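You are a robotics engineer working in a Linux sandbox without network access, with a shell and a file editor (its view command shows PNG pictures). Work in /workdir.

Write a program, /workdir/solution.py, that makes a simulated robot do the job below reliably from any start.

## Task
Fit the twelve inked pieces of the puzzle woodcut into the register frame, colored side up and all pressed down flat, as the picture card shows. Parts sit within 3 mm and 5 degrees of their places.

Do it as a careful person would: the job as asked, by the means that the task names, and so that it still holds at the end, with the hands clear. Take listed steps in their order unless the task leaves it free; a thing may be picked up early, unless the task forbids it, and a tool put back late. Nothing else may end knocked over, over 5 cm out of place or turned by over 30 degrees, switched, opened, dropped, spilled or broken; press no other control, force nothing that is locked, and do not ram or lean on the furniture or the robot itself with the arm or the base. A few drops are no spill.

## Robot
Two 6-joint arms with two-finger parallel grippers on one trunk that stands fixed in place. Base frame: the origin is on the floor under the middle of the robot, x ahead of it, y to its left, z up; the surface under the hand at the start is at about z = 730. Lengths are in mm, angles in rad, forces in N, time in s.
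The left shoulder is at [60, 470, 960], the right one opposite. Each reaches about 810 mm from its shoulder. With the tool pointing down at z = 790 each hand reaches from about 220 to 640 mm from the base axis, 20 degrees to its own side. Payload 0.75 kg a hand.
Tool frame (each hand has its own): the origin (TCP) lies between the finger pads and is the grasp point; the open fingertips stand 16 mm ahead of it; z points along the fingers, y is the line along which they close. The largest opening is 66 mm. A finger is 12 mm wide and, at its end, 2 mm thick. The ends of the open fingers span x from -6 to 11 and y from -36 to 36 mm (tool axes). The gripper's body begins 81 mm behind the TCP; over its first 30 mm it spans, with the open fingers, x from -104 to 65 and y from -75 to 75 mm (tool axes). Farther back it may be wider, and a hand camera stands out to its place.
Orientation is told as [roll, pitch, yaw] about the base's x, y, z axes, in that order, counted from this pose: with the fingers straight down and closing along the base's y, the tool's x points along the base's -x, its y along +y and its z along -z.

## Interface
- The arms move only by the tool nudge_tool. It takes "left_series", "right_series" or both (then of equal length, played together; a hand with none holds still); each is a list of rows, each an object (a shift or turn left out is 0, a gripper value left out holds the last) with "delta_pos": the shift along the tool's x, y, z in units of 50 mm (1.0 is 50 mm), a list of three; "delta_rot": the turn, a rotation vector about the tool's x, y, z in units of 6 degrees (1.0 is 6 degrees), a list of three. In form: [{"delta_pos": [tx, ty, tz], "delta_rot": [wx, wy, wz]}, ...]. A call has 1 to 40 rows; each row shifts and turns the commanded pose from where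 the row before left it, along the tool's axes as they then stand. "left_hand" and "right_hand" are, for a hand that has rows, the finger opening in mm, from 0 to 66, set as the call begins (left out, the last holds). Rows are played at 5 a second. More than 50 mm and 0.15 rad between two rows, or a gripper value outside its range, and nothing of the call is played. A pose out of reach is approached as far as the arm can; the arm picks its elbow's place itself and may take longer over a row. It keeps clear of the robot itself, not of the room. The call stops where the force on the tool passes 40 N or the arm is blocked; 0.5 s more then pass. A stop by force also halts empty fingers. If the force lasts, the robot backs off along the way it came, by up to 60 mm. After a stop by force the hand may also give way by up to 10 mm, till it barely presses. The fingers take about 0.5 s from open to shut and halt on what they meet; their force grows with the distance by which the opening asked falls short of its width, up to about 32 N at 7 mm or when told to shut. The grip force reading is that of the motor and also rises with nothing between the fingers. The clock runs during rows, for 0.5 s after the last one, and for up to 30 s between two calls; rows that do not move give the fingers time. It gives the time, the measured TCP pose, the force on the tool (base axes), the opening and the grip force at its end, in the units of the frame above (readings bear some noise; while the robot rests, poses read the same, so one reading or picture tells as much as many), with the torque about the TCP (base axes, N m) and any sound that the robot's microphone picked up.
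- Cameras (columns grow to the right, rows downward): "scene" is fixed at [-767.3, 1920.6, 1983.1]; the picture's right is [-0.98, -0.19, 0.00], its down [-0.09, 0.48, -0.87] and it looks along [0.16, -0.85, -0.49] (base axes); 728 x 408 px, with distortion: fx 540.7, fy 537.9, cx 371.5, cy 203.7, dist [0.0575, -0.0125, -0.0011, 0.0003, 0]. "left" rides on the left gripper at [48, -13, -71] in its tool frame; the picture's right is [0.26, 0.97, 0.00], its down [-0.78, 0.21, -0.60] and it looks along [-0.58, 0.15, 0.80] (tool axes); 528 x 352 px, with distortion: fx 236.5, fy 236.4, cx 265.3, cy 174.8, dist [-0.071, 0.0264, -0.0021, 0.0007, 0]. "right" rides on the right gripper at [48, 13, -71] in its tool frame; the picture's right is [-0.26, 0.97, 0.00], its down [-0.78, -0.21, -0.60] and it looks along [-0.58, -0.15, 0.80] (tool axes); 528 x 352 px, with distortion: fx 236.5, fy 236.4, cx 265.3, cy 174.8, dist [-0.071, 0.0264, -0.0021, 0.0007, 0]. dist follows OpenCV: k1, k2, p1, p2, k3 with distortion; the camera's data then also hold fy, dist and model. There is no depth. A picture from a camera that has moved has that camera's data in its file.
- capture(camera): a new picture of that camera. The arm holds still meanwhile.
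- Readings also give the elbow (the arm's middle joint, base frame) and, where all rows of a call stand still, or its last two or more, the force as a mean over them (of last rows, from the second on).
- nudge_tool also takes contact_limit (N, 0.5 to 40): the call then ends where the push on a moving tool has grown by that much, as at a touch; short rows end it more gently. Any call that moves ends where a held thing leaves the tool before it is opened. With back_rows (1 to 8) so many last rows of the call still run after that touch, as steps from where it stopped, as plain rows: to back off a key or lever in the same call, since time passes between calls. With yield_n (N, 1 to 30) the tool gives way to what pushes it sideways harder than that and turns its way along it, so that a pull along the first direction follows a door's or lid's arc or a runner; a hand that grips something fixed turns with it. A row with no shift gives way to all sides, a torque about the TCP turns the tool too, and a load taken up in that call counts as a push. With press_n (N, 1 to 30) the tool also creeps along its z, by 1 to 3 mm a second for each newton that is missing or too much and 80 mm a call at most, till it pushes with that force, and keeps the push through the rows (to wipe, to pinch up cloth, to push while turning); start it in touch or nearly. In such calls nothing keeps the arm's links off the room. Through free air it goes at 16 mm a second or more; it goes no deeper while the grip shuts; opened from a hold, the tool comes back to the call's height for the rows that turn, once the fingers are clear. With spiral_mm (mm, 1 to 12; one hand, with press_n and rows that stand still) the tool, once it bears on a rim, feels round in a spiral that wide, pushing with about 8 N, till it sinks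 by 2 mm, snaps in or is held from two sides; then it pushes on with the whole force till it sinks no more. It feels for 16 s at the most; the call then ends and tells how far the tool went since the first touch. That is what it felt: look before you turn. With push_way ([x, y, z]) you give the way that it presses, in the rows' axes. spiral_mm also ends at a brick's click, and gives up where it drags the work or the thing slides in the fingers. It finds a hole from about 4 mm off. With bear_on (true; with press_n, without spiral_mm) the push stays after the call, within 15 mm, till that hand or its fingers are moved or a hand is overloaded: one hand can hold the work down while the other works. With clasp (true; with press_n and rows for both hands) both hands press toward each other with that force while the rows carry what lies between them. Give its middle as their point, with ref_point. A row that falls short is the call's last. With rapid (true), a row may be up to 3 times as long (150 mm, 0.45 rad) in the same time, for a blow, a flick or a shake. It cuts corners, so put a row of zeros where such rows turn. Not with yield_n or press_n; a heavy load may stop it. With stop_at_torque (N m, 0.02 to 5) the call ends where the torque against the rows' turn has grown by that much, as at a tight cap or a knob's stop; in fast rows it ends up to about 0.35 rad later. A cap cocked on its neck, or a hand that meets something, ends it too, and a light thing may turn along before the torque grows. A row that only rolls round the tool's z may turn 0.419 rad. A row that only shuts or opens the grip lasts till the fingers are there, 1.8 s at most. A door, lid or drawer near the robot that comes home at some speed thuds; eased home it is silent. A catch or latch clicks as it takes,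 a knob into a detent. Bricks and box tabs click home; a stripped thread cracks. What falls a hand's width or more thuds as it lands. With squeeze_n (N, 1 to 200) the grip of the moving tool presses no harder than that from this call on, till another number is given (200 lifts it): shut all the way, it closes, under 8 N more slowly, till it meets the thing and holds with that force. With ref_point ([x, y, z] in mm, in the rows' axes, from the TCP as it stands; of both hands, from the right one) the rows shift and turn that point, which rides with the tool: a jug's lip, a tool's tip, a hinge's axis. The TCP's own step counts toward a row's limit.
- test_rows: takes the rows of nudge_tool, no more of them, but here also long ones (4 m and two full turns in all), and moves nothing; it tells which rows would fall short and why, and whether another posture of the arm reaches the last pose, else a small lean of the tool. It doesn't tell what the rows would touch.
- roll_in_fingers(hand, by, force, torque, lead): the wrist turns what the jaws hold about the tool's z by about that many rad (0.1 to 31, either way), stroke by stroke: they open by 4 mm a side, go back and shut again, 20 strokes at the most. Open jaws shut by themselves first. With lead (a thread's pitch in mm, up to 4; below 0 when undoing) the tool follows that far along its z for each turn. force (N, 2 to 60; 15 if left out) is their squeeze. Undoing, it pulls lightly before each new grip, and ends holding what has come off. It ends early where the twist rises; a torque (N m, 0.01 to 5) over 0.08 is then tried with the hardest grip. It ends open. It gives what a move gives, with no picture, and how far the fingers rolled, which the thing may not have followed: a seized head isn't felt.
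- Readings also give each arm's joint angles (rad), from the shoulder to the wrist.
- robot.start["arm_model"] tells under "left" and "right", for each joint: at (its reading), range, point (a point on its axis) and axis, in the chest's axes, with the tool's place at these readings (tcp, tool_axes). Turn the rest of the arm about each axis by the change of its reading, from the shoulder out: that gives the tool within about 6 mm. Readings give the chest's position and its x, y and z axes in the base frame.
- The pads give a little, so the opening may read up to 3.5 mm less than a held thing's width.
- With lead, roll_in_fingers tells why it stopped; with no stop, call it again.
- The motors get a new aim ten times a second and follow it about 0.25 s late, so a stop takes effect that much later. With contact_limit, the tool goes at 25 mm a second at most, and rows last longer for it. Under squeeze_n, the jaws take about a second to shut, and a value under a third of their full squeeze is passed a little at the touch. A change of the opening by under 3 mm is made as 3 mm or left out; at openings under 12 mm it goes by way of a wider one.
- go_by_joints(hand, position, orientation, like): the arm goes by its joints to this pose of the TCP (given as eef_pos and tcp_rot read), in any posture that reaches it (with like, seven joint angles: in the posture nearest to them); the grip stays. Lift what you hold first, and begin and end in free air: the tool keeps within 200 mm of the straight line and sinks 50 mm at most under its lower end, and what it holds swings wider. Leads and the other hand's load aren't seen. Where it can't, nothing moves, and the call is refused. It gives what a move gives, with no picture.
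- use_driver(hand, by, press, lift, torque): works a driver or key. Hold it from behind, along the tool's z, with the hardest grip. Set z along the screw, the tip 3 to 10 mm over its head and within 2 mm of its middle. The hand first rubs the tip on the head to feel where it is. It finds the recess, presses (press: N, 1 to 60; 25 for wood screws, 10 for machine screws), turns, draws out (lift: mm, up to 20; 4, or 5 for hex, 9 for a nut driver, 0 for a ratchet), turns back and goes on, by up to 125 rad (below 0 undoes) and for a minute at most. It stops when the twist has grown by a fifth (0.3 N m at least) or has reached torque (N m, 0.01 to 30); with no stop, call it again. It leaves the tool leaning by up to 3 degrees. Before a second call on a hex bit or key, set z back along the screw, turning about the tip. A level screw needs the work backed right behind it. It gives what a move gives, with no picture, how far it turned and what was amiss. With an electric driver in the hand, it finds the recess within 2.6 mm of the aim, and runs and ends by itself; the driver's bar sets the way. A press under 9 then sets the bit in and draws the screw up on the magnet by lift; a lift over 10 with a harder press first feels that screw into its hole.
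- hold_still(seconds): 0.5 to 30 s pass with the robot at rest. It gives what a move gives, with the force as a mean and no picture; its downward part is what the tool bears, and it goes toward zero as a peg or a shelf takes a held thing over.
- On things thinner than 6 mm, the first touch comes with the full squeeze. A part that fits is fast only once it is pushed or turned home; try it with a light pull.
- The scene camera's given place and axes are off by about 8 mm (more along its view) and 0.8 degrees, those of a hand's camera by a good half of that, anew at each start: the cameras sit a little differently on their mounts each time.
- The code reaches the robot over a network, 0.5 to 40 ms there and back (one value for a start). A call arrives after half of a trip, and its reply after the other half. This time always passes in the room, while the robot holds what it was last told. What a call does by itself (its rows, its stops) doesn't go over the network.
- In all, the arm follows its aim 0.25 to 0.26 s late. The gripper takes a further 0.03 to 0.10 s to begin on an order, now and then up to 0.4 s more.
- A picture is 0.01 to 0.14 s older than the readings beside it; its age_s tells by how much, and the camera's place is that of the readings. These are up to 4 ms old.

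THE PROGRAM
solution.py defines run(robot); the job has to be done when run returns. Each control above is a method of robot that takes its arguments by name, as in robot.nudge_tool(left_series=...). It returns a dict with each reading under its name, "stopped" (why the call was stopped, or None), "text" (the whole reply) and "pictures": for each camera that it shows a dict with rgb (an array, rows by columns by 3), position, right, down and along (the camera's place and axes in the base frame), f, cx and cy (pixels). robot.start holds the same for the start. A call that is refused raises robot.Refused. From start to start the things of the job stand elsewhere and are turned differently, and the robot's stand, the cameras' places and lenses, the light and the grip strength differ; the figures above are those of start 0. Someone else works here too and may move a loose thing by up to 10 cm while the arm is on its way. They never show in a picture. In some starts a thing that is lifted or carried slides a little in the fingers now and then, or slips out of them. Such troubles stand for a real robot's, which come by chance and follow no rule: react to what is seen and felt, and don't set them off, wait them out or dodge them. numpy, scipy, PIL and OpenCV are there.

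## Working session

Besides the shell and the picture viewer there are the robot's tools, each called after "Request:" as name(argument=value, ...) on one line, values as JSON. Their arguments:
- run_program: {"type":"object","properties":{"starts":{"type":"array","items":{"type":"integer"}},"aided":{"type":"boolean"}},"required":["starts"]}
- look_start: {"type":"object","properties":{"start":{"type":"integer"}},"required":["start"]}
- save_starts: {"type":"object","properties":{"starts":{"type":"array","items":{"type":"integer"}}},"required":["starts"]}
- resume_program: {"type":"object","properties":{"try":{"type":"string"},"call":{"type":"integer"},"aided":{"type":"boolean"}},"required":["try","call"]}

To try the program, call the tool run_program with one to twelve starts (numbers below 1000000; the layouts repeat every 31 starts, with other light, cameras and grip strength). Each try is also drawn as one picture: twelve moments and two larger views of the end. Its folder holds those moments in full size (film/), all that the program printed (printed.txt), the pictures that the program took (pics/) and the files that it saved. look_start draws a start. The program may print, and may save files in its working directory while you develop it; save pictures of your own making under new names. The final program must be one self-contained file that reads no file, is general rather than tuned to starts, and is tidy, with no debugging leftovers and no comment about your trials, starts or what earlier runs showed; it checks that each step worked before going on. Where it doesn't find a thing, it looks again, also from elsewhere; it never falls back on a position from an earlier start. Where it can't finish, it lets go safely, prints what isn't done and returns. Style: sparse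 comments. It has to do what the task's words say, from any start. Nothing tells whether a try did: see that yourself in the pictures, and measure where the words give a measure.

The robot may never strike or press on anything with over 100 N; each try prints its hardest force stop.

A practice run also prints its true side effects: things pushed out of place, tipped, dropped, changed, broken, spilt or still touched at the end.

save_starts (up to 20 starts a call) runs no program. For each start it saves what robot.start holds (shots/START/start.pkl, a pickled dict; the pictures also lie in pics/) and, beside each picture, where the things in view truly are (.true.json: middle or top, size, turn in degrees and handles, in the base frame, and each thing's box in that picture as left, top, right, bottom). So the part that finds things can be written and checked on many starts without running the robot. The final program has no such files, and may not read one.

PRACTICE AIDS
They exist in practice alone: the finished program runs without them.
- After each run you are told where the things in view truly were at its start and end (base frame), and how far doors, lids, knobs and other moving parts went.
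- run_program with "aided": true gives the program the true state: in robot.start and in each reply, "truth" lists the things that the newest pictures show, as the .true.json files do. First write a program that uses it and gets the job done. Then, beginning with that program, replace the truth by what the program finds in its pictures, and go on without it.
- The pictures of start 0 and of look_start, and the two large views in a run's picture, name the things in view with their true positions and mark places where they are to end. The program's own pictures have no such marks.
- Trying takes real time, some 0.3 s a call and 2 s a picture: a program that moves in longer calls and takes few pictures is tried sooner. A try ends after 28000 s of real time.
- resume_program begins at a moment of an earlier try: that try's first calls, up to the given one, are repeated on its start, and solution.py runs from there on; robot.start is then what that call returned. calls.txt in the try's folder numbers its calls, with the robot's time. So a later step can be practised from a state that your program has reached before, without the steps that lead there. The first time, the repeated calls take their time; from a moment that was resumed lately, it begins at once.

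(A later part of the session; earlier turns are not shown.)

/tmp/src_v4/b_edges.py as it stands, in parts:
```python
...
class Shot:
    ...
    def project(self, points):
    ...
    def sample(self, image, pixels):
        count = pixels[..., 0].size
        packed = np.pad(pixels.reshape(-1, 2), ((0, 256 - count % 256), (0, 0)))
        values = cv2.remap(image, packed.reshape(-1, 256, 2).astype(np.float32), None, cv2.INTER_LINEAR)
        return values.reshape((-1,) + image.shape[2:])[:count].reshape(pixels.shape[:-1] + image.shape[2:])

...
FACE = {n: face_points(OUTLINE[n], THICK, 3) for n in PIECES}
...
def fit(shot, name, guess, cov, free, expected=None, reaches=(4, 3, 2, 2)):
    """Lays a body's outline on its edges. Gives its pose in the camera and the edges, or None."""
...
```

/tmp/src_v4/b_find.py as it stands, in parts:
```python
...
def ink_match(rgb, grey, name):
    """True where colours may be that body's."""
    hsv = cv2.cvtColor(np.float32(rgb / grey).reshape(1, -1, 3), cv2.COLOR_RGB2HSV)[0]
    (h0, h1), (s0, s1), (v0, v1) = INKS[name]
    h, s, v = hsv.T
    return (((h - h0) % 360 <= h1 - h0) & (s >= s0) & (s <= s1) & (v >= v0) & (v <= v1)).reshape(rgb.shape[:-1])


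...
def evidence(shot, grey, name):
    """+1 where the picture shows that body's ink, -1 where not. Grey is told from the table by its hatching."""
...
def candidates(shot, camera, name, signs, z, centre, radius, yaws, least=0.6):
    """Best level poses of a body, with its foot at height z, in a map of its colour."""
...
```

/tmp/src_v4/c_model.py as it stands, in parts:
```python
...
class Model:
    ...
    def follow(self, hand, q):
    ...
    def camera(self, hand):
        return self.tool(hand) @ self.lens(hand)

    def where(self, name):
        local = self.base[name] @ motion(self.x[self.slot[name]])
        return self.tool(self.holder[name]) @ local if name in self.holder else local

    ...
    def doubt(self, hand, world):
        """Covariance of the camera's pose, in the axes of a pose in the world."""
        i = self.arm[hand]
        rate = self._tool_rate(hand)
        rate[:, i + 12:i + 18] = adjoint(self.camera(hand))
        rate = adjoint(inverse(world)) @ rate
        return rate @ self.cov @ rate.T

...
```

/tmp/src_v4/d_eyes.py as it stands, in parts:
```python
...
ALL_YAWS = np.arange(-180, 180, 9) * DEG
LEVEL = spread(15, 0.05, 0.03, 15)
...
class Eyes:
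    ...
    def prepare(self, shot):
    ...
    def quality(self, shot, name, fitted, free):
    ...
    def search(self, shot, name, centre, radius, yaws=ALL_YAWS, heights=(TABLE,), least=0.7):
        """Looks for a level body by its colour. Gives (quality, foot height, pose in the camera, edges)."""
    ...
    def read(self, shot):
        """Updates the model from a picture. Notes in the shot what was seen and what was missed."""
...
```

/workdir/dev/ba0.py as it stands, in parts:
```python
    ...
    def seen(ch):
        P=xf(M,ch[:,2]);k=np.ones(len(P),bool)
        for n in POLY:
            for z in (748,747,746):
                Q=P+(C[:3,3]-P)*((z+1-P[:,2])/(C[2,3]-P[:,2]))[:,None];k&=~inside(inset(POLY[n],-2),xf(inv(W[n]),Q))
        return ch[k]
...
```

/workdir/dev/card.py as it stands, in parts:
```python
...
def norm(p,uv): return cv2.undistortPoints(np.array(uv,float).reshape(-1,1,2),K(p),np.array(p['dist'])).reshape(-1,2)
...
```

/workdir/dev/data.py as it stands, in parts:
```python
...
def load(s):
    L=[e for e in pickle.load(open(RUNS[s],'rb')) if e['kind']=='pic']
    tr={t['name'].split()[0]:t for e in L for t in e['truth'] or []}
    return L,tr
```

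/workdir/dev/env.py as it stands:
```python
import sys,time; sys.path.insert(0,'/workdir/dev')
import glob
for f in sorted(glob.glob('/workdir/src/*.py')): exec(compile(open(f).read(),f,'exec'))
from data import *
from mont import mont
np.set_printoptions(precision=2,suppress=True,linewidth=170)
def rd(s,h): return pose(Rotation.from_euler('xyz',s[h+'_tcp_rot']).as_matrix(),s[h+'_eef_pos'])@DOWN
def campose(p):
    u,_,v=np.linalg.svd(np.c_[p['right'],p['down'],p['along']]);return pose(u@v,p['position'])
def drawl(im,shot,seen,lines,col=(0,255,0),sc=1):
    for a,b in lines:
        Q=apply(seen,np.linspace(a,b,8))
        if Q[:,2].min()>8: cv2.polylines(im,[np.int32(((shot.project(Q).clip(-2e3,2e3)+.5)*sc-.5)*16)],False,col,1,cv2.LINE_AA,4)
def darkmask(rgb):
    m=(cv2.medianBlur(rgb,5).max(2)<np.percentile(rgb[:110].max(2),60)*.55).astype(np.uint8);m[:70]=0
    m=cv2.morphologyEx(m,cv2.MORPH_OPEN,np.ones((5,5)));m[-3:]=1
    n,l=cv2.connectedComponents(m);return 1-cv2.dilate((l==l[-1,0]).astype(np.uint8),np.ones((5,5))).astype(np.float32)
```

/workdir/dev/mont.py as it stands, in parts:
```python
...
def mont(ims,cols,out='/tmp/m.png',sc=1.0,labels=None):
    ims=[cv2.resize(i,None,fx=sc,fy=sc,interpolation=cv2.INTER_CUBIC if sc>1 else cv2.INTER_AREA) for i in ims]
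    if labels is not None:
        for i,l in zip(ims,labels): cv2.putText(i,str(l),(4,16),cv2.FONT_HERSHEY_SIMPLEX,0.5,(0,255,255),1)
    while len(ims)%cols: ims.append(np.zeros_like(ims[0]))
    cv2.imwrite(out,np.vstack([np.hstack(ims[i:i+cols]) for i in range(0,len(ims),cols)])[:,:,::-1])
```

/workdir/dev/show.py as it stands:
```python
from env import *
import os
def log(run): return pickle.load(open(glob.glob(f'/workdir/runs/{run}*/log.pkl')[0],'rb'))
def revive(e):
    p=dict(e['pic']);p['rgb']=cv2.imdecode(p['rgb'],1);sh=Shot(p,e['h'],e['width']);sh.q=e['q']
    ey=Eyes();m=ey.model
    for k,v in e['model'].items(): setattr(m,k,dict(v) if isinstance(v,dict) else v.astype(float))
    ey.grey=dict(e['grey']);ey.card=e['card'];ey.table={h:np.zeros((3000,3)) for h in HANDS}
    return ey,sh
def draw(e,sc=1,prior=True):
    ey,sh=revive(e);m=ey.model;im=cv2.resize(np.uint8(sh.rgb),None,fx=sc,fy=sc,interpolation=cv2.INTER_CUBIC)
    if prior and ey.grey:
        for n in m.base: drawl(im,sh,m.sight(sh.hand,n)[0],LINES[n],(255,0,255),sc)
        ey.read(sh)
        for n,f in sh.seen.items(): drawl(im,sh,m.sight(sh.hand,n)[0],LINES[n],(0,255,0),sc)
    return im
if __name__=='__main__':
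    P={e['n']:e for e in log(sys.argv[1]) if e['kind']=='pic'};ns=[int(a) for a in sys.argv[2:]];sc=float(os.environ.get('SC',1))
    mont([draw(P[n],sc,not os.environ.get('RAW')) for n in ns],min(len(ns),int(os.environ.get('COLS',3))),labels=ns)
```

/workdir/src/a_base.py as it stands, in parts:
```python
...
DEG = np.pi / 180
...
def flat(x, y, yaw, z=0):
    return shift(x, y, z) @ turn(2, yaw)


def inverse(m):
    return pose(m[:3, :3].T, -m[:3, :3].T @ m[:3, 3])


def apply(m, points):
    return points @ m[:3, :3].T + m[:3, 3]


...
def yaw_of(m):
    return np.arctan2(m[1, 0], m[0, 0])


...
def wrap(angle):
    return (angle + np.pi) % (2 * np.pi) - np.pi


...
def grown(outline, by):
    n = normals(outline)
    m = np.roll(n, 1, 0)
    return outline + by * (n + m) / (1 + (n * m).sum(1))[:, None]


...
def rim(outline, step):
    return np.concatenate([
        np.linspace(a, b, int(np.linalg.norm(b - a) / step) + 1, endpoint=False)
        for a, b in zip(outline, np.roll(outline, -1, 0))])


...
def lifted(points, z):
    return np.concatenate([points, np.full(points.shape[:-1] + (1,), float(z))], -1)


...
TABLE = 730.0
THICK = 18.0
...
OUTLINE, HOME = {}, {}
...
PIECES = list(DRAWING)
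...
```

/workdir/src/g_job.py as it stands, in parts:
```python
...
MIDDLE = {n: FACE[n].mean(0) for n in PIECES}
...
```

View /tmp/m.png

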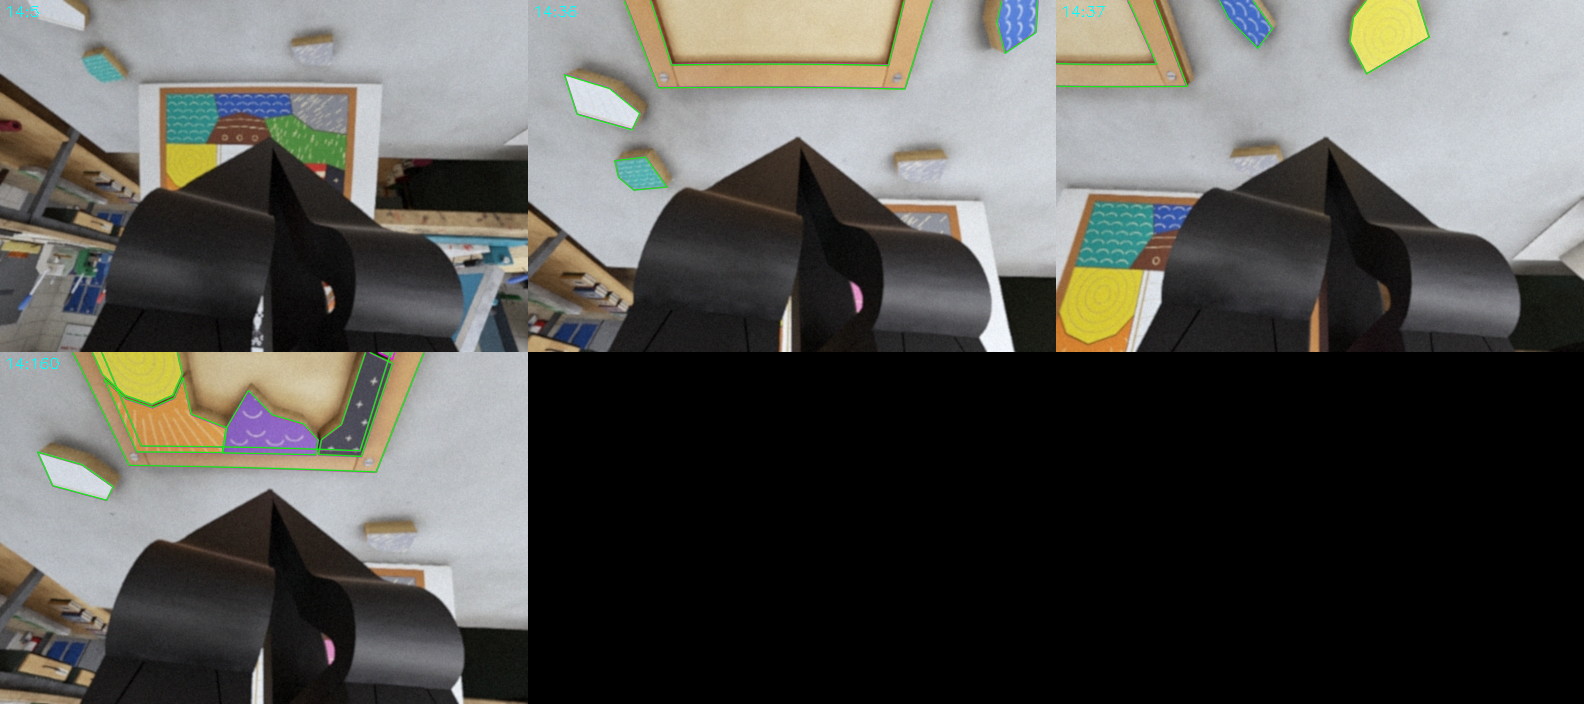

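```bash
cd /workdir/dev; export OMP_NUM_THREADS=1 OPENBLAS_NUM_THREADS=1; cat ../src/b_edges.py; cat > t_grey.py <<'EOF'
from show import *
P={e['n']:e for e in log('025_start14') if e['kind']=='pic'}
ims=[]
true=flat(616,197,-84*DEG,TABLE)
ey0,_=revive(P[36])
for n in (4,5,6,36,160):
    ey,sh=revive(P[n]); 
    if n<21: ey,_=revive(P[21])
    ey.read(sh); m=ey.model; cam=m.camera(sh.hand)
    signs=evidence(sh,ey.grey[sh.hand],'grey')*sh.free
    u=sh.project(apply(inverse(cam)@true,MIDDLE['grey'])[None])[0].astype(int)
    px=sh.project(apply(inverse(cam)@true,FACE['grey']))
    col=sh.sample(sh.rgb,px)/ey.grey[sh.hand]
    c=candidates(sh,cam,'grey',signs,TABLE,np.array((470,60)),620,ALL_YAWS)
    f=fit(sh,'grey',inverse(cam)@true,LEVEL+m.doubt(sh.hand,true),sh.free,reaches=(5,4,3,2))
    print(n,'card',ey.card[:2,3],yaw_of(ey.card)/DEG,'col',np.median(col,0),'ev',sh.sample(signs,px).mean(),'cands',[np.r_[w[:2,3],yaw_of(w)/DEG].round() for w in c],'q',ey.quality(sh,'grey',f,sh.free), (cam@f[0])[:2,3] if f else None, 'search', (lambda h:h and (h[0],(cam@h[2])[:2,3]))(ey.search(sh,'grey',(470,60),620)))
    a=np.uint8(sh.rgb).copy(); b=np.uint8(np.dstack([(signs+1)*127]*3))
    if f: 
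        pass
    cut=lambda im: cv2.resize(im[max(u[1]-35,0):max(u[1]-35,0)+70,u[0]-45:u[0]+45],None,fx=3.5,fy=3.5,interpolation=cv2.INTER_CUBIC)
    ims+=[cut(a),cut(b)]
mont(ims[::2]+ims[1::2],5)
EOF
python t_grey.py
```

```text
# ---------------------------------------------------------------- pictures and edges

NEAR = 150  # Within this distance of the camera, things lie in the hand's shadow.


class Shot:
    """One picture of a hand camera; `free` is 1 where the fingers hide nothing."""

    def __init__(self, picture, hand, opening):
        self.hand, self.opening = hand, opening
        self.rgb = picture['rgb'].astype(np.float32)
        self.focal = np.array([picture['f'], picture['fy']])
        self.centre = np.array([picture['cx'], picture['cy']])
        self.dist = picture['dist']
        self.free = np.ones(self.rgb.shape[:2], np.float32)

    def project(self, points):
        xy = points[..., :2] / np.maximum(points[..., 2:], 1)
        x, y = xy[..., 0], xy[..., 1]
        k1, k2, p1, p2 = self.dist[:4]
        r = np.minimum(x * x + y * y, 2.5)
        bent = xy * (1 + k1 * r + k2 * r * r)[..., None]
        bent += np.stack([2 * p1 * x * y + p2 * (r + 2 * x * x),
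                          p1 * (r + 2 * y * y) + 2 * p2 * x * y], -1).clip(-0.05, 0.05)
        return np.where(points[..., 2:] > 5, bent * self.focal + self.centre, -1000)

    def sample(self, image, pixels):
        count = pixels[..., 0].size
        packed = np.pad(pixels.reshape(-1, 2), ((0, 256 - count % 256), (0, 0)))
        values = cv2.remap(image, packed.reshape(-1, 256, 2).astype(np.float32), None, cv2.INTER_LINEAR)
        return values.reshape((-1,) + image.shape[2:])[:count].reshape(pixels.shape[:-1] + image.shape[2:])

    def colours(self, seen, points, free):
        """The visible ones of a body's points, and their colours."""
        pixels = self.project(apply(seen, points))
        visible = self.sample(free, pixels) > 0.99
        return points[visible], self.sample(self.rgb, pixels)[visible]


def shaded_ink(points, colours, places):
    """A face's main colour, as light, shadow and sheen make it at these places."""
    ink = np.median(colours, 0) + 1
    light = colours @ ink / (ink @ ink)
    stray = np.linalg.norm(colours - light[:, None] * ink, axis=1)
    smooth = plain = stray <= max(np.percentile(stray, 60), 12)
    x, y = np.r_[points, places][:, :2].T / 30
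    terms, beyond = np.split(np.c_[x ** 0, x, y, x * x, x * y, y * y], [len(points)])
    for _ in range(3):
        field = np.linalg.lstsq(terms[smooth], colours[smooth], rcond=1e-3)[0]
        stray = np.linalg.norm(colours - terms @ field, axis=1)
        smooth = stray <= np.clip(2 * np.median(stray), 14, 30)
    plain = plain | smooth
    nearest = np.argsort(np.square(places[:, None] - points[plain]).sum(-1), axis=1)[:, :24]
    trend = (beyond - terms[plain][nearest].mean(1)) @ field
    return np.median(colours[plain][nearest], 1) + trend.clip(-20, 20)


def segments(outline, z):
    corners = lifted(outline, z)
    return np.stack([corners, np.roll(corners, -1, 0)], 1)


def face_points(outline, z, step):
    points = grid(np.arange(-120, 120, step), np.arange(-120, 120, step)).reshape(-1, 2)
    return lifted(points[distance(outline, points) < -2.5], z)


LINES = {n: segments(OUTLINE[n], THICK) for n in PIECES}
LINES['frame'] = np.r_[segments(OUTER, RAIL), segments(INNER[::-1], RAIL)]
FACE = {n: face_points(OUTLINE[n], THICK, 3) for n in PIECES}
FACE['frame'] = lifted(np.r_[rim(grown(INNER, 7), 5), rim(grown(INNER, 13), 5)], RAIL)


class Edges:
    """Where a body's edges lie in a picture, searched `reach` pixels around a guess."""

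    def __init__(self, shot, seen, lines, face, reach, free):
        runs = []
        for a, b in lines:
            length = np.linalg.norm(b - a)
            step = max(2.5, 6 * np.linalg.norm(apply(seen, (a + b) / 2)) / shot.focal[0])
            count = max(1, round(length / step))
            share = (0.7 + (np.arange(5 * count) + 0.5) / (5 * count) * (length - 1.4)) / length
            runs.append((a + share[:, None] * (b - a)).reshape(count, 5, 3))
        runs = np.concatenate(runs)
        pixels = shot.project(apply(seen, runs))
        along = pixels[:, -1] - pixels[:, 0]
        length = np.linalg.norm(along, axis=1) + 1e-9
        out = np.c_[-along[:, 1], along[:, 0]] / length[:, None]
        steps = np.arange(-reach - 3, reach + 3.01, 0.5)
        probes = pixels[:, :, None] + steps[:, None] * out[:, None, None]
        profile = np.median(shot.sample(shot.rgb, probes), 1)
        clear = minimum_filter1d(shot.sample(free, probes).min(1), 9, axis=1)[:, 5:-5] > 0.99
        steps = steps[5:-5]

        near = np.linalg.norm(seen[:3, 3]) < NEAR
        ink = (shaded_ink(*face, runs[:, 2]) if near else np.median(face[1], 0)[None])[:, None]
        scale = 0.1 * ink.max(2) + 24
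        inner = np.linalg.norm(profile[:, 1:-9] - ink, axis=2) / scale
        outer = np.linalg.norm(profile[:, 9:-1] - ink, axis=2) / scale
        slope = np.linalg.norm(profile[:, 7:-3] - profile[:, 3:-7], axis=2)
        merit = (np.minimum(slope, 50) * np.exp(-inner ** 2 - 0.5 * (steps / reach) ** 2)
                 * (outer > inner + 0.15) * clear)
        merit = merit[:, 1:-1] * (slope[:, 1:-1] >= np.maximum(slope[:, :-2], slope[:, 2:]))
        i, j = np.arange(len(runs)), merit.argmax(1) + 1
        before, peak, after = slope[i, j - 1], slope[i, j], slope[i, j + 1]
        offset = steps[j] + 0.25 * (before - after) / np.minimum(before - 2 * peak + after, -1e-6)

        visible = clear[:, len(steps) // 2] & (length > 1)
        found = visible & (merit.max(1) > 5)
        self.total, self.visible, self.sides = len(runs), visible.sum(), out[visible]
        self.points, self.out = runs[found, 2], out[found]
        self.pixels = (pixels[:, 2] + offset[:, None] * out)[found]
        self.weight = np.minimum(1, length[found] / 5) * np.minimum(1, merit.max(1)[found] / 20)

    def misfit(self, shot, seen):
        return ((self.pixels - shot.project(apply(seen, self.points))) * self.out).sum(1)

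    def support(self, shot, seen):
        """Share of the visible outline that has an edge right on it; less if one direction has few."""
        hits = np.exp(-0.5 * (self.misfit(shot, seen) / 0.7) ** 2)
        ways = np.array([np.cos(np.arange(8) * np.pi / 8), np.sin(np.arange(8) * np.pi / 8)])
        weakest = ((hits @ (self.out @ ways) ** 4 + 1) / (((self.sides @ ways) ** 4).sum(0) + 1.5)).min()
        return min(hits.sum() / max(self.visible, 1), weakest + 0.25)

    def equations(self, shot, seen, slack=0.5, anchor=None):
        """Robust normal equations for a step in the body's own axes; blur may bias all edges alike."""
        misfit = self.misfit(shot, seen)
        push = np.stack([misfit - self.misfit(shot, seen @ shift(*d)) for d in 0.01 * np.eye(3)], 1) / 0.01
        rows = np.c_[push, np.cross(self.points, push), np.ones(len(push))]
        stray = misfit if anchor is None else self.misfit(shot, anchor)
        weight = self.weight / (1 + (stray / slack) ** 2) / 0.45 ** 2
        h, g = rows.T @ (rows * weight[:, None]), rows.T @ (weight * misfit)
        bias = h[:6, 6] / (h[6, 6] + 1 / 0.25 ** 2)
        return h[:6, :6] - np.outer(bias, h[6, :6]), g[:6] - bias * g[6]


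def fit(shot, name, guess, cov, free, expected=None, reaches=(4, 3, 2, 2)):
    """Lays a body's outline on its edges. Gives its pose in the camera and the edges, or None."""
    seen = guess
    expected = guess if expected is None else expected
    for reach in reaches:
        face = shot.colours(seen, FACE[name], free)
        if len(face[0]) < 8:
            return None
        edges = Edges(shot, seen, LINES[name], face, reach, free)
        if len(edges.points) < 6:
            return None
        for slack in (reach / 2, reach / 4, reach / 4):
            h, g = edges.equations(shot, seen, slack)
            back = twist(inverse(seen) @ expected)
            seen = seen @ motion(back + np.linalg.solve(np.eye(6) + cov @ h, cov @ (g - h @ back)))
    return seen, edges
4 card [672.38 106.24] -90.0 col [0.94 0.93 0.96] ev -0.29775435 cands [] q 0.8365054830331732 [616.54 199.83] search None
5 card [672.38 106.24] -90.0 col [0.94 0.94 0.97] ev -0.08803433 cands [] q 0.9597805229807691 [616.49 198.96] search None
6 card [672.38 106.24] -90.0 col [0.95 0.95 0.98] ev -0.2362609 cands [] q 0.8997477312210689 [617.05 198.7 ] search None
36 card [672.38 106.24] -90.0 col [1.06 1.05 1.08] ev -0.077077314 cands [] q 0.8155438731036504 [616.6  199.35] search None
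160 card [672.38 106.24] -90.0 col [1.02 1.01 1.04] ev -0.16814697 cands [] q 0.9360705840389456 [616.03 199.42] search None
```

View /tmp/m.png

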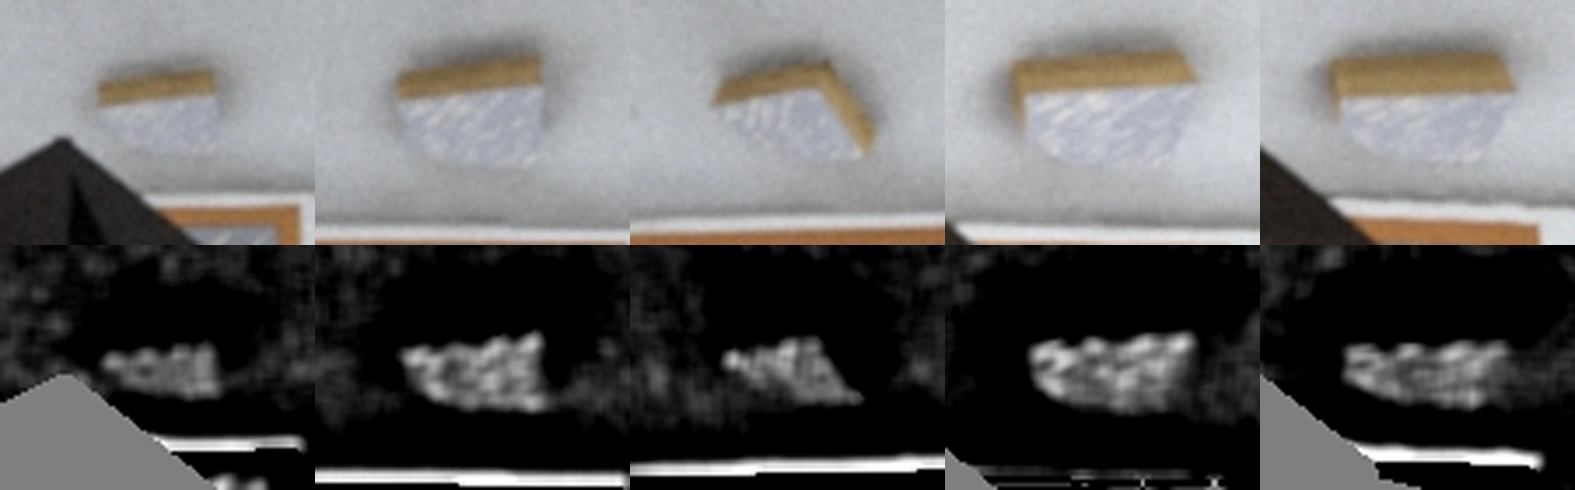

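```bash
cd /workdir/dev; export OMP_NUM_THREADS=1 OPENBLAS_NUM_THREADS=1; ls ../runs | tr '\n' ' '; cat t_surv.py | head -40; cat > mk_surv.py <<'EOF'
from show import *
out={}
for d in sorted(glob.glob('/workdir/runs/0[12]*/log.pkl')):
    k=d.split('/')[-2]
    if k[:3]<'016' or k.startswith('024'): continue
    try: L=pickle.load(open(d,'rb'))
    except Exception as ex: continue
    P=[e for e in L if e['kind']=='pic']
    if len(P)<22 or P[0]['call']>10: continue
    tr={}
    for e in P[:20]: tr.update(e['truth'])
    out[k.split('_')[1]]=dict(run=k,pics=P[:21],truth=tr)
pickle.dump(out,open('/tmp/surv.pkl','wb')); print({k:(v['run'][:3],len(v['truth'])) for k,v in out.items()})
EOF
python mk_surv.py
```

```text
002_start1 003_start0 004_start0 005_start0 006_start1 006_start2 006_start3 006_start4 007_start11 007_start13 007_start15 007_start16 007_start17 007_start18 007_start19 007_start5 007_start6 007_start7 007_start8 007_start9 008_start3 009_start3 010_start3 011_start3 012_start3 013_start3 014_start3 015_start3 015_start4 016_start3 017_start3 018_start3 019_start3 020_start3 021_start0 021_start1 021_start3 021_start4 022_start13 022_start6 022_start9 023_start15 023_start18 023_start2 023_start5 023_start7 023_start8 024_start15 025_start10 025_start11 025_start12 025_start14 from env import *
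F=pickle.load(open('finger.pkl','rb'))
def mk(e):
    h=e['h'];sh=Shot(e['pic'],h,e['s'][h+'_grip_width']);sh.q=backward(h,rd(e['s'],h));return sh
def run(st,verbose=False):
    L,tr=load(st);ey=Eyes();m=ey.model;t0=time.time();shots=[mk(e) for e in L]
    for e in L[:2]: m.mount[e['h']]=inverse(rd(e['s'],e['h']))@campose(e['pic'])
    k=[sum(ey.learn_mount(s) for s in shots[16:] if s.hand==h and s.opening>50) for h in HANDS]
    ey.survey(shots[:16]);t1=time.time()
    def errs():
        E={}
        for n in PIECES:
            if n in m.base: W=m.where(n);E[n]=np.r_[W[:2,3]-tr[n]['centre'][:2],wrap(yaw_of(W)-tr[n]['yaw']*DEG)/DEG]
        return E
    E=errs();A=np.array(list(E.values()));md=np.median(A,0)
    for sh in shots[16:]: ey.read(sh)
    miss=[(i,n,round(v,1)) for i,s in enumerate(shots) for n,v in s.missed.items() if v>.7]
    W=m.where('frame') if 'frame' in m.base else np.eye(4)
    print(st,k,'lost',[n for n in BODIES if n not in m.base],'bad',[(n,e.round()) for n,e in E.items() if np.abs(e-md).max()>7],'med',md.round(1),'card',ey.card is not None and np.r_[ey.card[:2,3],yaw_of(ey.card)/DEG].round(),'seen',sum(len(s.seen) for s in shots),'miss',len(miss),[f'{i}{n}' for i,n,v in miss][:6],round(t1-t0))
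    return ey,shots,W
if __name__=='__main__':
    for st in [int(a) for a in sys.argv[1:]]: ey=run(st)[0];pickle.dump(dict(W={n:ey.model.where(n) for n in ey.model.base},card=ey.card),open(f'/workdir/dev/lay{st}.pkl','wb'))
{'start0': ('021', 16), 'start1': ('021', 16), 'start3': ('021', 16), 'start4': ('021', 16), 'start13': ('022', 16), 'start6': ('022', 16), 'start9': ('022', 16), 'start15': ('023', 15), 'start18': ('023', 16), 'start2': ('023', 16), 'start5': ('023', 15), 'start7': ('023', 16), 'start8': ('023', 16), 'start10': ('025', 16), 'start11': ('025', 15), 'start12': ('025', 15), 'start14': ('025', 16)}
```

```bash
cd /workdir/dev; export OMP_NUM_THREADS=1 OPENBLAS_NUM_THREADS=1; cat > t_grey2.py <<'EOF'
from show import *
S=pickle.load(open('/tmp/surv.pkl','rb'))
rows={}
for k,v in S.items():
    ey,_=revive(v['pics'][20]); m=ey.model; t=v['truth']['grey']
    true=m.where('grey') if 'grey' in m.base and np.linalg.norm(m.where('grey')[:2,3]-t['centre'][:2])<10 else flat(*t['centre'][:2],t['yaw']*DEG,TABLE)
    R=[]
    for e in v['pics'][:20]:
        if e['width']>3: continue
        sh=revive(e)[1]; ey.prepare(sh); cam=m.camera(sh.hand); seen=inverse(cam)@true
        px=sh.project(apply(seen,FACE['grey'])); d=np.linalg.norm(seen[:3,3])
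        if (sh.sample(sh.free,px)>.99).mean()<.95 or d>480: continue
        grey=ey.grey[sh.hand]; match=ink_match(cv2.medianBlur(sh.rgb,3),grey,'grey').astype(np.uint8)
        light=cv2.GaussianBlur(sh.rgb[...,0]/grey[0],(0,0),0.6)
        lines=cv2.blur(np.minimum(cv2.morphologyEx(light,cv2.MORPH_TOPHAT,np.ones((5,5)))*match,.12),(5,5))*30
        blue=cv2.blur(np.clip((sh.rgb[...,2]/grey[2]-light)*match,-.02,.12),(5,5))*18
        rp=sh.project(apply(seen,lifted(rim(grown(OUTLINE['grey'],15),3),THICK))); ok=(sh.sample(sh.free*match,rp)>.99)
        bgm=(match*sh.free>0)
        R.append([d,sh.sample(lines,px).mean(),sh.sample(blue,px).mean(),np.median(sh.sample(lines,rp)[ok]),np.median(sh.sample(blue,rp)[ok]),np.median(lines[bgm]),np.median(blue[bgm]),np.percentile((lines+blue)[bgm],85),sh.sample(np.float32(match),px).mean()])
    R=np.array(R); print(k.ljust(8),len(R),'dmin',R[:,0].min().round(),'on l,b',R[:,1:3].mean(0),'ring',R[:,3:5].mean(0),'bg',R[:,5:8].mean(0),'match',R[:,8].mean().round(2))
EOF
python t_grey2.py
```

```text
start0   7 dmin 333.0 on l,b [1.13 0.53] ring [ 0.04 -0.07] bg [ 0.07 -0.03  0.33] match 1.0
start1   2 dmin 326.0 on l,b [1.03 0.82] ring [0.04 0.09] bg [ 0.07 -0.    0.23] match 0.99
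start3   4 dmin 349.0 on l,b [1.08 0.79] ring [0.04 0.18] bg [ 0.12 -0.05  0.28] match 1.0
start4   4 dmin 340.0 on l,b [1.2  0.59] ring [ 0.08 -0.07] bg [ 0.1  -0.02  0.31] match 1.0
start13  4 dmin 383.0 on l,b [1.33 0.7 ] ring [0.07 0.09] bg [0.15 0.07 0.48] match 1.0
start6   2 dmin 457.0 on l,b [0.72 0.45] ring [0.12 0.07] bg [0.08 0.06 0.35] match 1.0
start9   3 dmin 362.0 on l,b [0.87 0.48] ring [0.07 0.13] bg [0.12 0.01 0.32] match 1.0
start15  3 dmin 341.0 on l,b [1.25 0.65] ring [ 0.04 -0.01] bg [ 0.07 -0.02  0.24] match 0.98
start18  3 dmin 324.0 on l,b [1.29 0.84] ring [0.02 0.22] bg [0.07 0.15 0.42] match 1.0
start2   4 dmin 381.0 on l,b [0.96 0.5 ] ring [0.14 0.05] bg [0.17 0.01 0.37] match 1.0
start5   4 dmin 367.0 on l,b [0.96 0.72] ring [ 0.03 -0.01] bg [0.08 0.06 0.37] match 0.99
start7   4 dmin 343.0 on l,b [1.12 0.59] ring [ 0.04 -0.08] bg [ 0.07 -0.05  0.37] match 1.0
start8   4 dmin 336.0 on l,b [1.22 0.64] ring [ 0.03 -0.12] bg [ 0.06 -0.03  0.33] match 1.0
start10  3 dmin 337.0 on l,b [1.32 0.56] ring [ 0.13 -0.03] bg [0.22 0.02 0.45] match 1.0
start11  4 dmin 326.0 on l,b [1.21 0.6 ] ring [0.03 0.1 ] bg [0.06 0.07 0.34] match 0.99
start12  3 dmin 345.0 on l,b [1.28 0.68] ring [ 0.05 -0.  ] bg [ 0.1  -0.03  0.21] match 1.0
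start14  3 dmin 386.0 on l,b [0.6  0.39] ring [ 0.15 -0.15] bg [0.23 0.07 0.55] match 1.0
```

```bash
cd /workdir/dev; export OMP_NUM_THREADS=1 OPENBLAS_NUM_THREADS=1; cat > t_all.py <<'EOF'
from show import *
S=pickle.load(open('/tmp/surv.pkl','rb'))
names=sys.argv[1].split(',') if sys.argv[1]!='all' else PIECES
blur=float(os.environ.get('BLUR',0)); noise=float(os.environ.get('NOISE',0))
if os.environ.get('PATCH'): exec(open(os.environ['PATCH']).read())
keys=list(S)[int(os.environ.get('K0',0))::int(os.environ.get('KS',1))]
print(' '*8,' '.join(n.ljust(7) for n in names))
for k in keys:
    v=S[k]; ey,_=revive(v['pics'][20]); m=ey.model; shots=[]
    for e in v['pics'][:20]:
        if e['width']>3: continue
        sh=revive(e)[1]
        if blur: sh.rgb=cv2.GaussianBlur(sh.rgb,(0,0),blur)
        if noise: sh.rgb=np.clip(sh.rgb+np.float32(np.random.default_rng(1).normal(0,noise,sh.rgb.shape)),0,255)
        ey.prepare(sh); shots.append(sh)
    out=[]
    for n in names:
        t=v['truth'][n]; good=bad=vis=0; keep=m.base.pop(n,None)
        for sh in shots:
            m.follow(sh.hand,sh.q); cam=m.camera(sh.hand); seen=inverse(cam)@flat(*t['centre'][:2],t['yaw']*DEG,TABLE)
            vis+=(sh.sample(sh.free,sh.project(apply(seen,FACE[n])))>.99).mean()>.9 and np.linalg.norm(seen[:3,3])<520
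            h=ey.search(sh,n,(470,60),620)
            if h and np.linalg.norm(h[2][:3,3])<520:
                w=cam@h[2]; ok=np.linalg.norm(w[:2,3]-t['centre'][:2])<12 and abs(wrap(yaw_of(w)-t['yaw']*DEG))<.2
                good+=ok; bad+=not ok
        if keep is not None: m.base[n]=keep
        out.append(f'{good}/{vis}'+(f'!{bad}' if bad else ''))
    print(k.ljust(8),' '.join(o.ljust(7) for o in out),flush=True)
EOF
(KS=2 K0=0 python t_all.py all > /tmp/a0.txt &  KS=2 K0=1 python t_all.py all > /tmp/a1.txt; wait); cat /tmp/a0.txt /tmp/a1.txt
```

```text
         grey    blue    teal    green   brown   yellow  white   pink    red     black   purple  orange 
start0   8/8     5/6!1   4/4     3/3     2/2     2/2     4/3     3/3     5/6     1/2     3/3     2/3    
start3   5/5     4/4     4/5!2   3/2     2/2     5/5     4/5     3/3     6/5     2/3     2/2     4/3    
start13  4/5     4/4     5/5     2/2     2/2     6/6     3/3     3/3     3/4     3/4     3/3     4/4    
start9   2/3     1/1     4/4     3/3     2/2     2/2     2/3     3/3     3/3     2/3     1/1     5/5    
start18  3/3     3/2     4/4     3/3     3/3     3/3     2/3     2/2     2/4     2/2     4/4     3/3    
start5   3/4     3/3     5/7!1   4/4     3/3     3/3     5/4     3/4     3/3     3/4     5/5     2/2    
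start8   4/4     4/5!1   3/4     5/5     4/5     3/3     3/4     4/5     6/7     4/4     4/4     3/3    
start11  4/4     3/3     5/5     4/4     6/6     2/2     4/5     2/3     3/3     4/5     2/2     3/3    
start14  0/6     6/7!1   4/4     3/3     3/3     4/4     5/6     5/5     3/3     1/2     3/3     2/3    
         grey    blue    teal    green   brown   yellow  white   pink    red     black   purple  orange 
start1   2/2     4/4     6/6     4/4     3/3     3/3     3/3     4/4     4/4     1/2     5/5     2/2    
start4   4/3     5/4     3/4!1   4/3     3/4!1   4/5     2/3     4/4     4/5     1/3     3/3     3/3    
start6   0/2!1   1/3!1   3/3     3/3     3/3     3/3     4/5     5/5     6/5     3/3     2/2     4/4    
start15  3/3     3/4!2   5/5     2/2     2/3     2/3     4/4     4/4     6/7     2/2     2/3     5/4    
start2   4/5     4/4!1   5/5     2/2     4/6     3/3     4/4     3/3     4/4     3/3     2/2     4/4    
start7   4/4     6/5     3/3     4/4     2/2     2/2     3/3     3/3     2/2     5/5     4/4     3/3    
start10  3/4     5/6     2/2     4/4     3/4     4/4     3/3     3/3     2/2     2/2     3/3     4/3    
start12  5/5!1   1/3!1   2/3     5/5     2/3     2/3     2/2     6/6     3/3     3/3     3/3     4/5    
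```

```bash
cd /workdir/dev; export OMP_NUM_THREADS=1 OPENBLAS_NUM_THREADS=1; cat > /tmp/p1.py <<'EOF'
_ev=evidence
def evidence(shot, grey, name):
    if name!='grey': return _ev(shot,grey,name)
    match = ink_match(cv2.medianBlur(shot.rgb, 3), grey, name).astype(np.uint8)
    light = cv2.GaussianBlur(shot.rgb[..., 0] / grey[0], (0, 0), 0.6)
    lines = cv2.morphologyEx(light, cv2.MORPH_TOPHAT, np.ones((5, 5))) * match
    blueness = cv2.blur(np.clip((shot.rgb[..., 2] / grey[2] - light) * match, -0.02, 0.12), (5, 5))
    v=cv2.blur(np.minimum(lines, 0.12), (5, 5)) * 30 + blueness * 18
    T=float(os.environ.get('T',0.45)); G=float(os.environ.get('G',2))
    bg=np.median(v[match*shot.free>0]) if (match*shot.free).any() else 0
    return np.clip((v-bg-T)*G, -1, 1) * match + match - 1
EOF
t(){ echo -n "$* : "; env "$@" python t_all.py grey | tail -n +2 | awk '{printf "%s ",$2}'; echo; }
( t A=1 BLUR=0.7 NOISE=2; t PATCH=/tmp/p1.py T=0.45 G=2;  t PATCH=/tmp/p1.py T=0.45 G=2 BLUR=0.7 NOISE=2 ) > /tmp/a0.txt & ( t PATCH=/tmp/p1.py T=0.35 G=3; t PATCH=/tmp/p1.py T=0.35 G=3 BLUR=0.7 NOISE=2;  t PATCH=/tmp/p1.py T=0.6 G=2 ) > /tmp/a1.txt; wait; cat /tmp/a0.txt /tmp/a1.txt
```

```text
A=1 BLUR=0.7 NOISE=2 : 5/8 2/2 5/5 3/3 1/5 0/2 0/3 3/3 3/3 1/5 2/4 2/4 4/4 3/4 3/4 3/5 0/6 
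PATCH=/tmp/p1.py T=0.45 G=2 : 8/8 2/2 5/5 4/3 4/5 0/2!1 2/3 3/3 3/3 4/5 3/4 4/4 4/4 3/4 4/4 5/5!1 0/6 
PATCH=/tmp/p1.py T=0.45 G=2 BLUR=0.7 NOISE=2 : 5/8 2/2 5/5 3/3 1/5 0/2 0/3 3/3 3/3 1/5 2/4 2/4 4/4 3/4 3/4 3/5 0/6 
PATCH=/tmp/p1.py T=0.35 G=3 : 8/8 2/2 5/5 4/3 4/5 0/2!1 2/3 3/3 3/3 4/5 3/4 4/4 4/4 3/4 4/4 5/5!1 0/6 
PATCH=/tmp/p1.py T=0.35 G=3 BLUR=0.7 NOISE=2 : 5/8 2/2 5/5 3/3 1/5 0/2 0/3 3/3 3/3 1/5 2/4 2/4 4/4 3/4 3/4 3/5 0/6 
PATCH=/tmp/p1.py T=0.6 G=2 : 8/8 2/2 5/5 4/3 4/5 0/2!1 2/3 3/3 3/3 4/5 3/4 4/4 4/4 3/4 4/4 5/5!1 0/6 
```

```bash
cd /workdir/dev; export OMP_NUM_THREADS=1 OPENBLAS_NUM_THREADS=1; sed -i "s/^if os.environ.get('PATCH'): exec(open(os.environ\['PATCH'\]).read())/import env; env.os=os\nif os.environ.get('PATCH'): exec(open(os.environ['PATCH']).read(),env.__dict__)/" t_all.py
t(){ echo -n "$* : "; env "$@" python t_all.py grey | tail -n +2 | awk '{printf "%s ",$2}'; echo; }
( t PATCH=/tmp/p1.py T=0.45 G=2;  t PATCH=/tmp/p1.py T=0.45 G=2 BLUR=0.7 NOISE=2; t PATCH=/tmp/p1.py T=0.6 G=2 ) > /tmp/a0.txt & ( t PATCH=/tmp/p1.py T=0.35 G=3; t PATCH=/tmp/p1.py T=0.35 G=3 BLUR=0.7 NOISE=2;  t PATCH=/tmp/p1.py T=0.45 G=3 ) > /tmp/a1.txt; wait; cat /tmp/a0.txt /tmp/a1.txt
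```

```text
PATCH=/tmp/p1.py T=0.45 G=2 : 8/8 2/2 5/5 4/3 5/5 0/2!1 3/3 3/3 3/3 5/5 3/4 4/4 4/4 3/4 4/4 5/5 5/6 
PATCH=/tmp/p1.py T=0.45 G=2 BLUR=0.7 NOISE=2 : 6/8 2/2 5/5 4/3 4/5 0/2 3/3 3/3 3/3 4/5 3/4 4/4 4/4 3/4 2/4!1 6/5 3/6 
PATCH=/tmp/p1.py T=0.6 G=2 : 8/8 2/2!1 5/5 4/3 5/5 0/2!1 3/3 3/3 3/3 5/5 3/4 4/4 4/4 3/4 4/4 5/5!1 3/6 
PATCH=/tmp/p1.py T=0.35 G=3 : 8/8 2/2 5/5 4/3 5/5 0/2 3/3 3/3 3/3 5/5 3/4 4/4 4/4 3/4 4/4 5/5 6/6 
PATCH=/tmp/p1.py T=0.35 G=3 BLUR=0.7 NOISE=2 : 7/8 2/2 5/5 4/3 3/5 0/2 3/3!1 3/3 3/3 4/5 3/4 4/4 4/4 3/4 3/4 6/5 5/6 
PATCH=/tmp/p1.py T=0.45 G=3 : 8/8 2/2 5/5 4/3 5/5 0/2 3/3!1 3/3 3/3 5/5 3/4 4/4 4/4 3/4 4/4 5/5 6/6 
```

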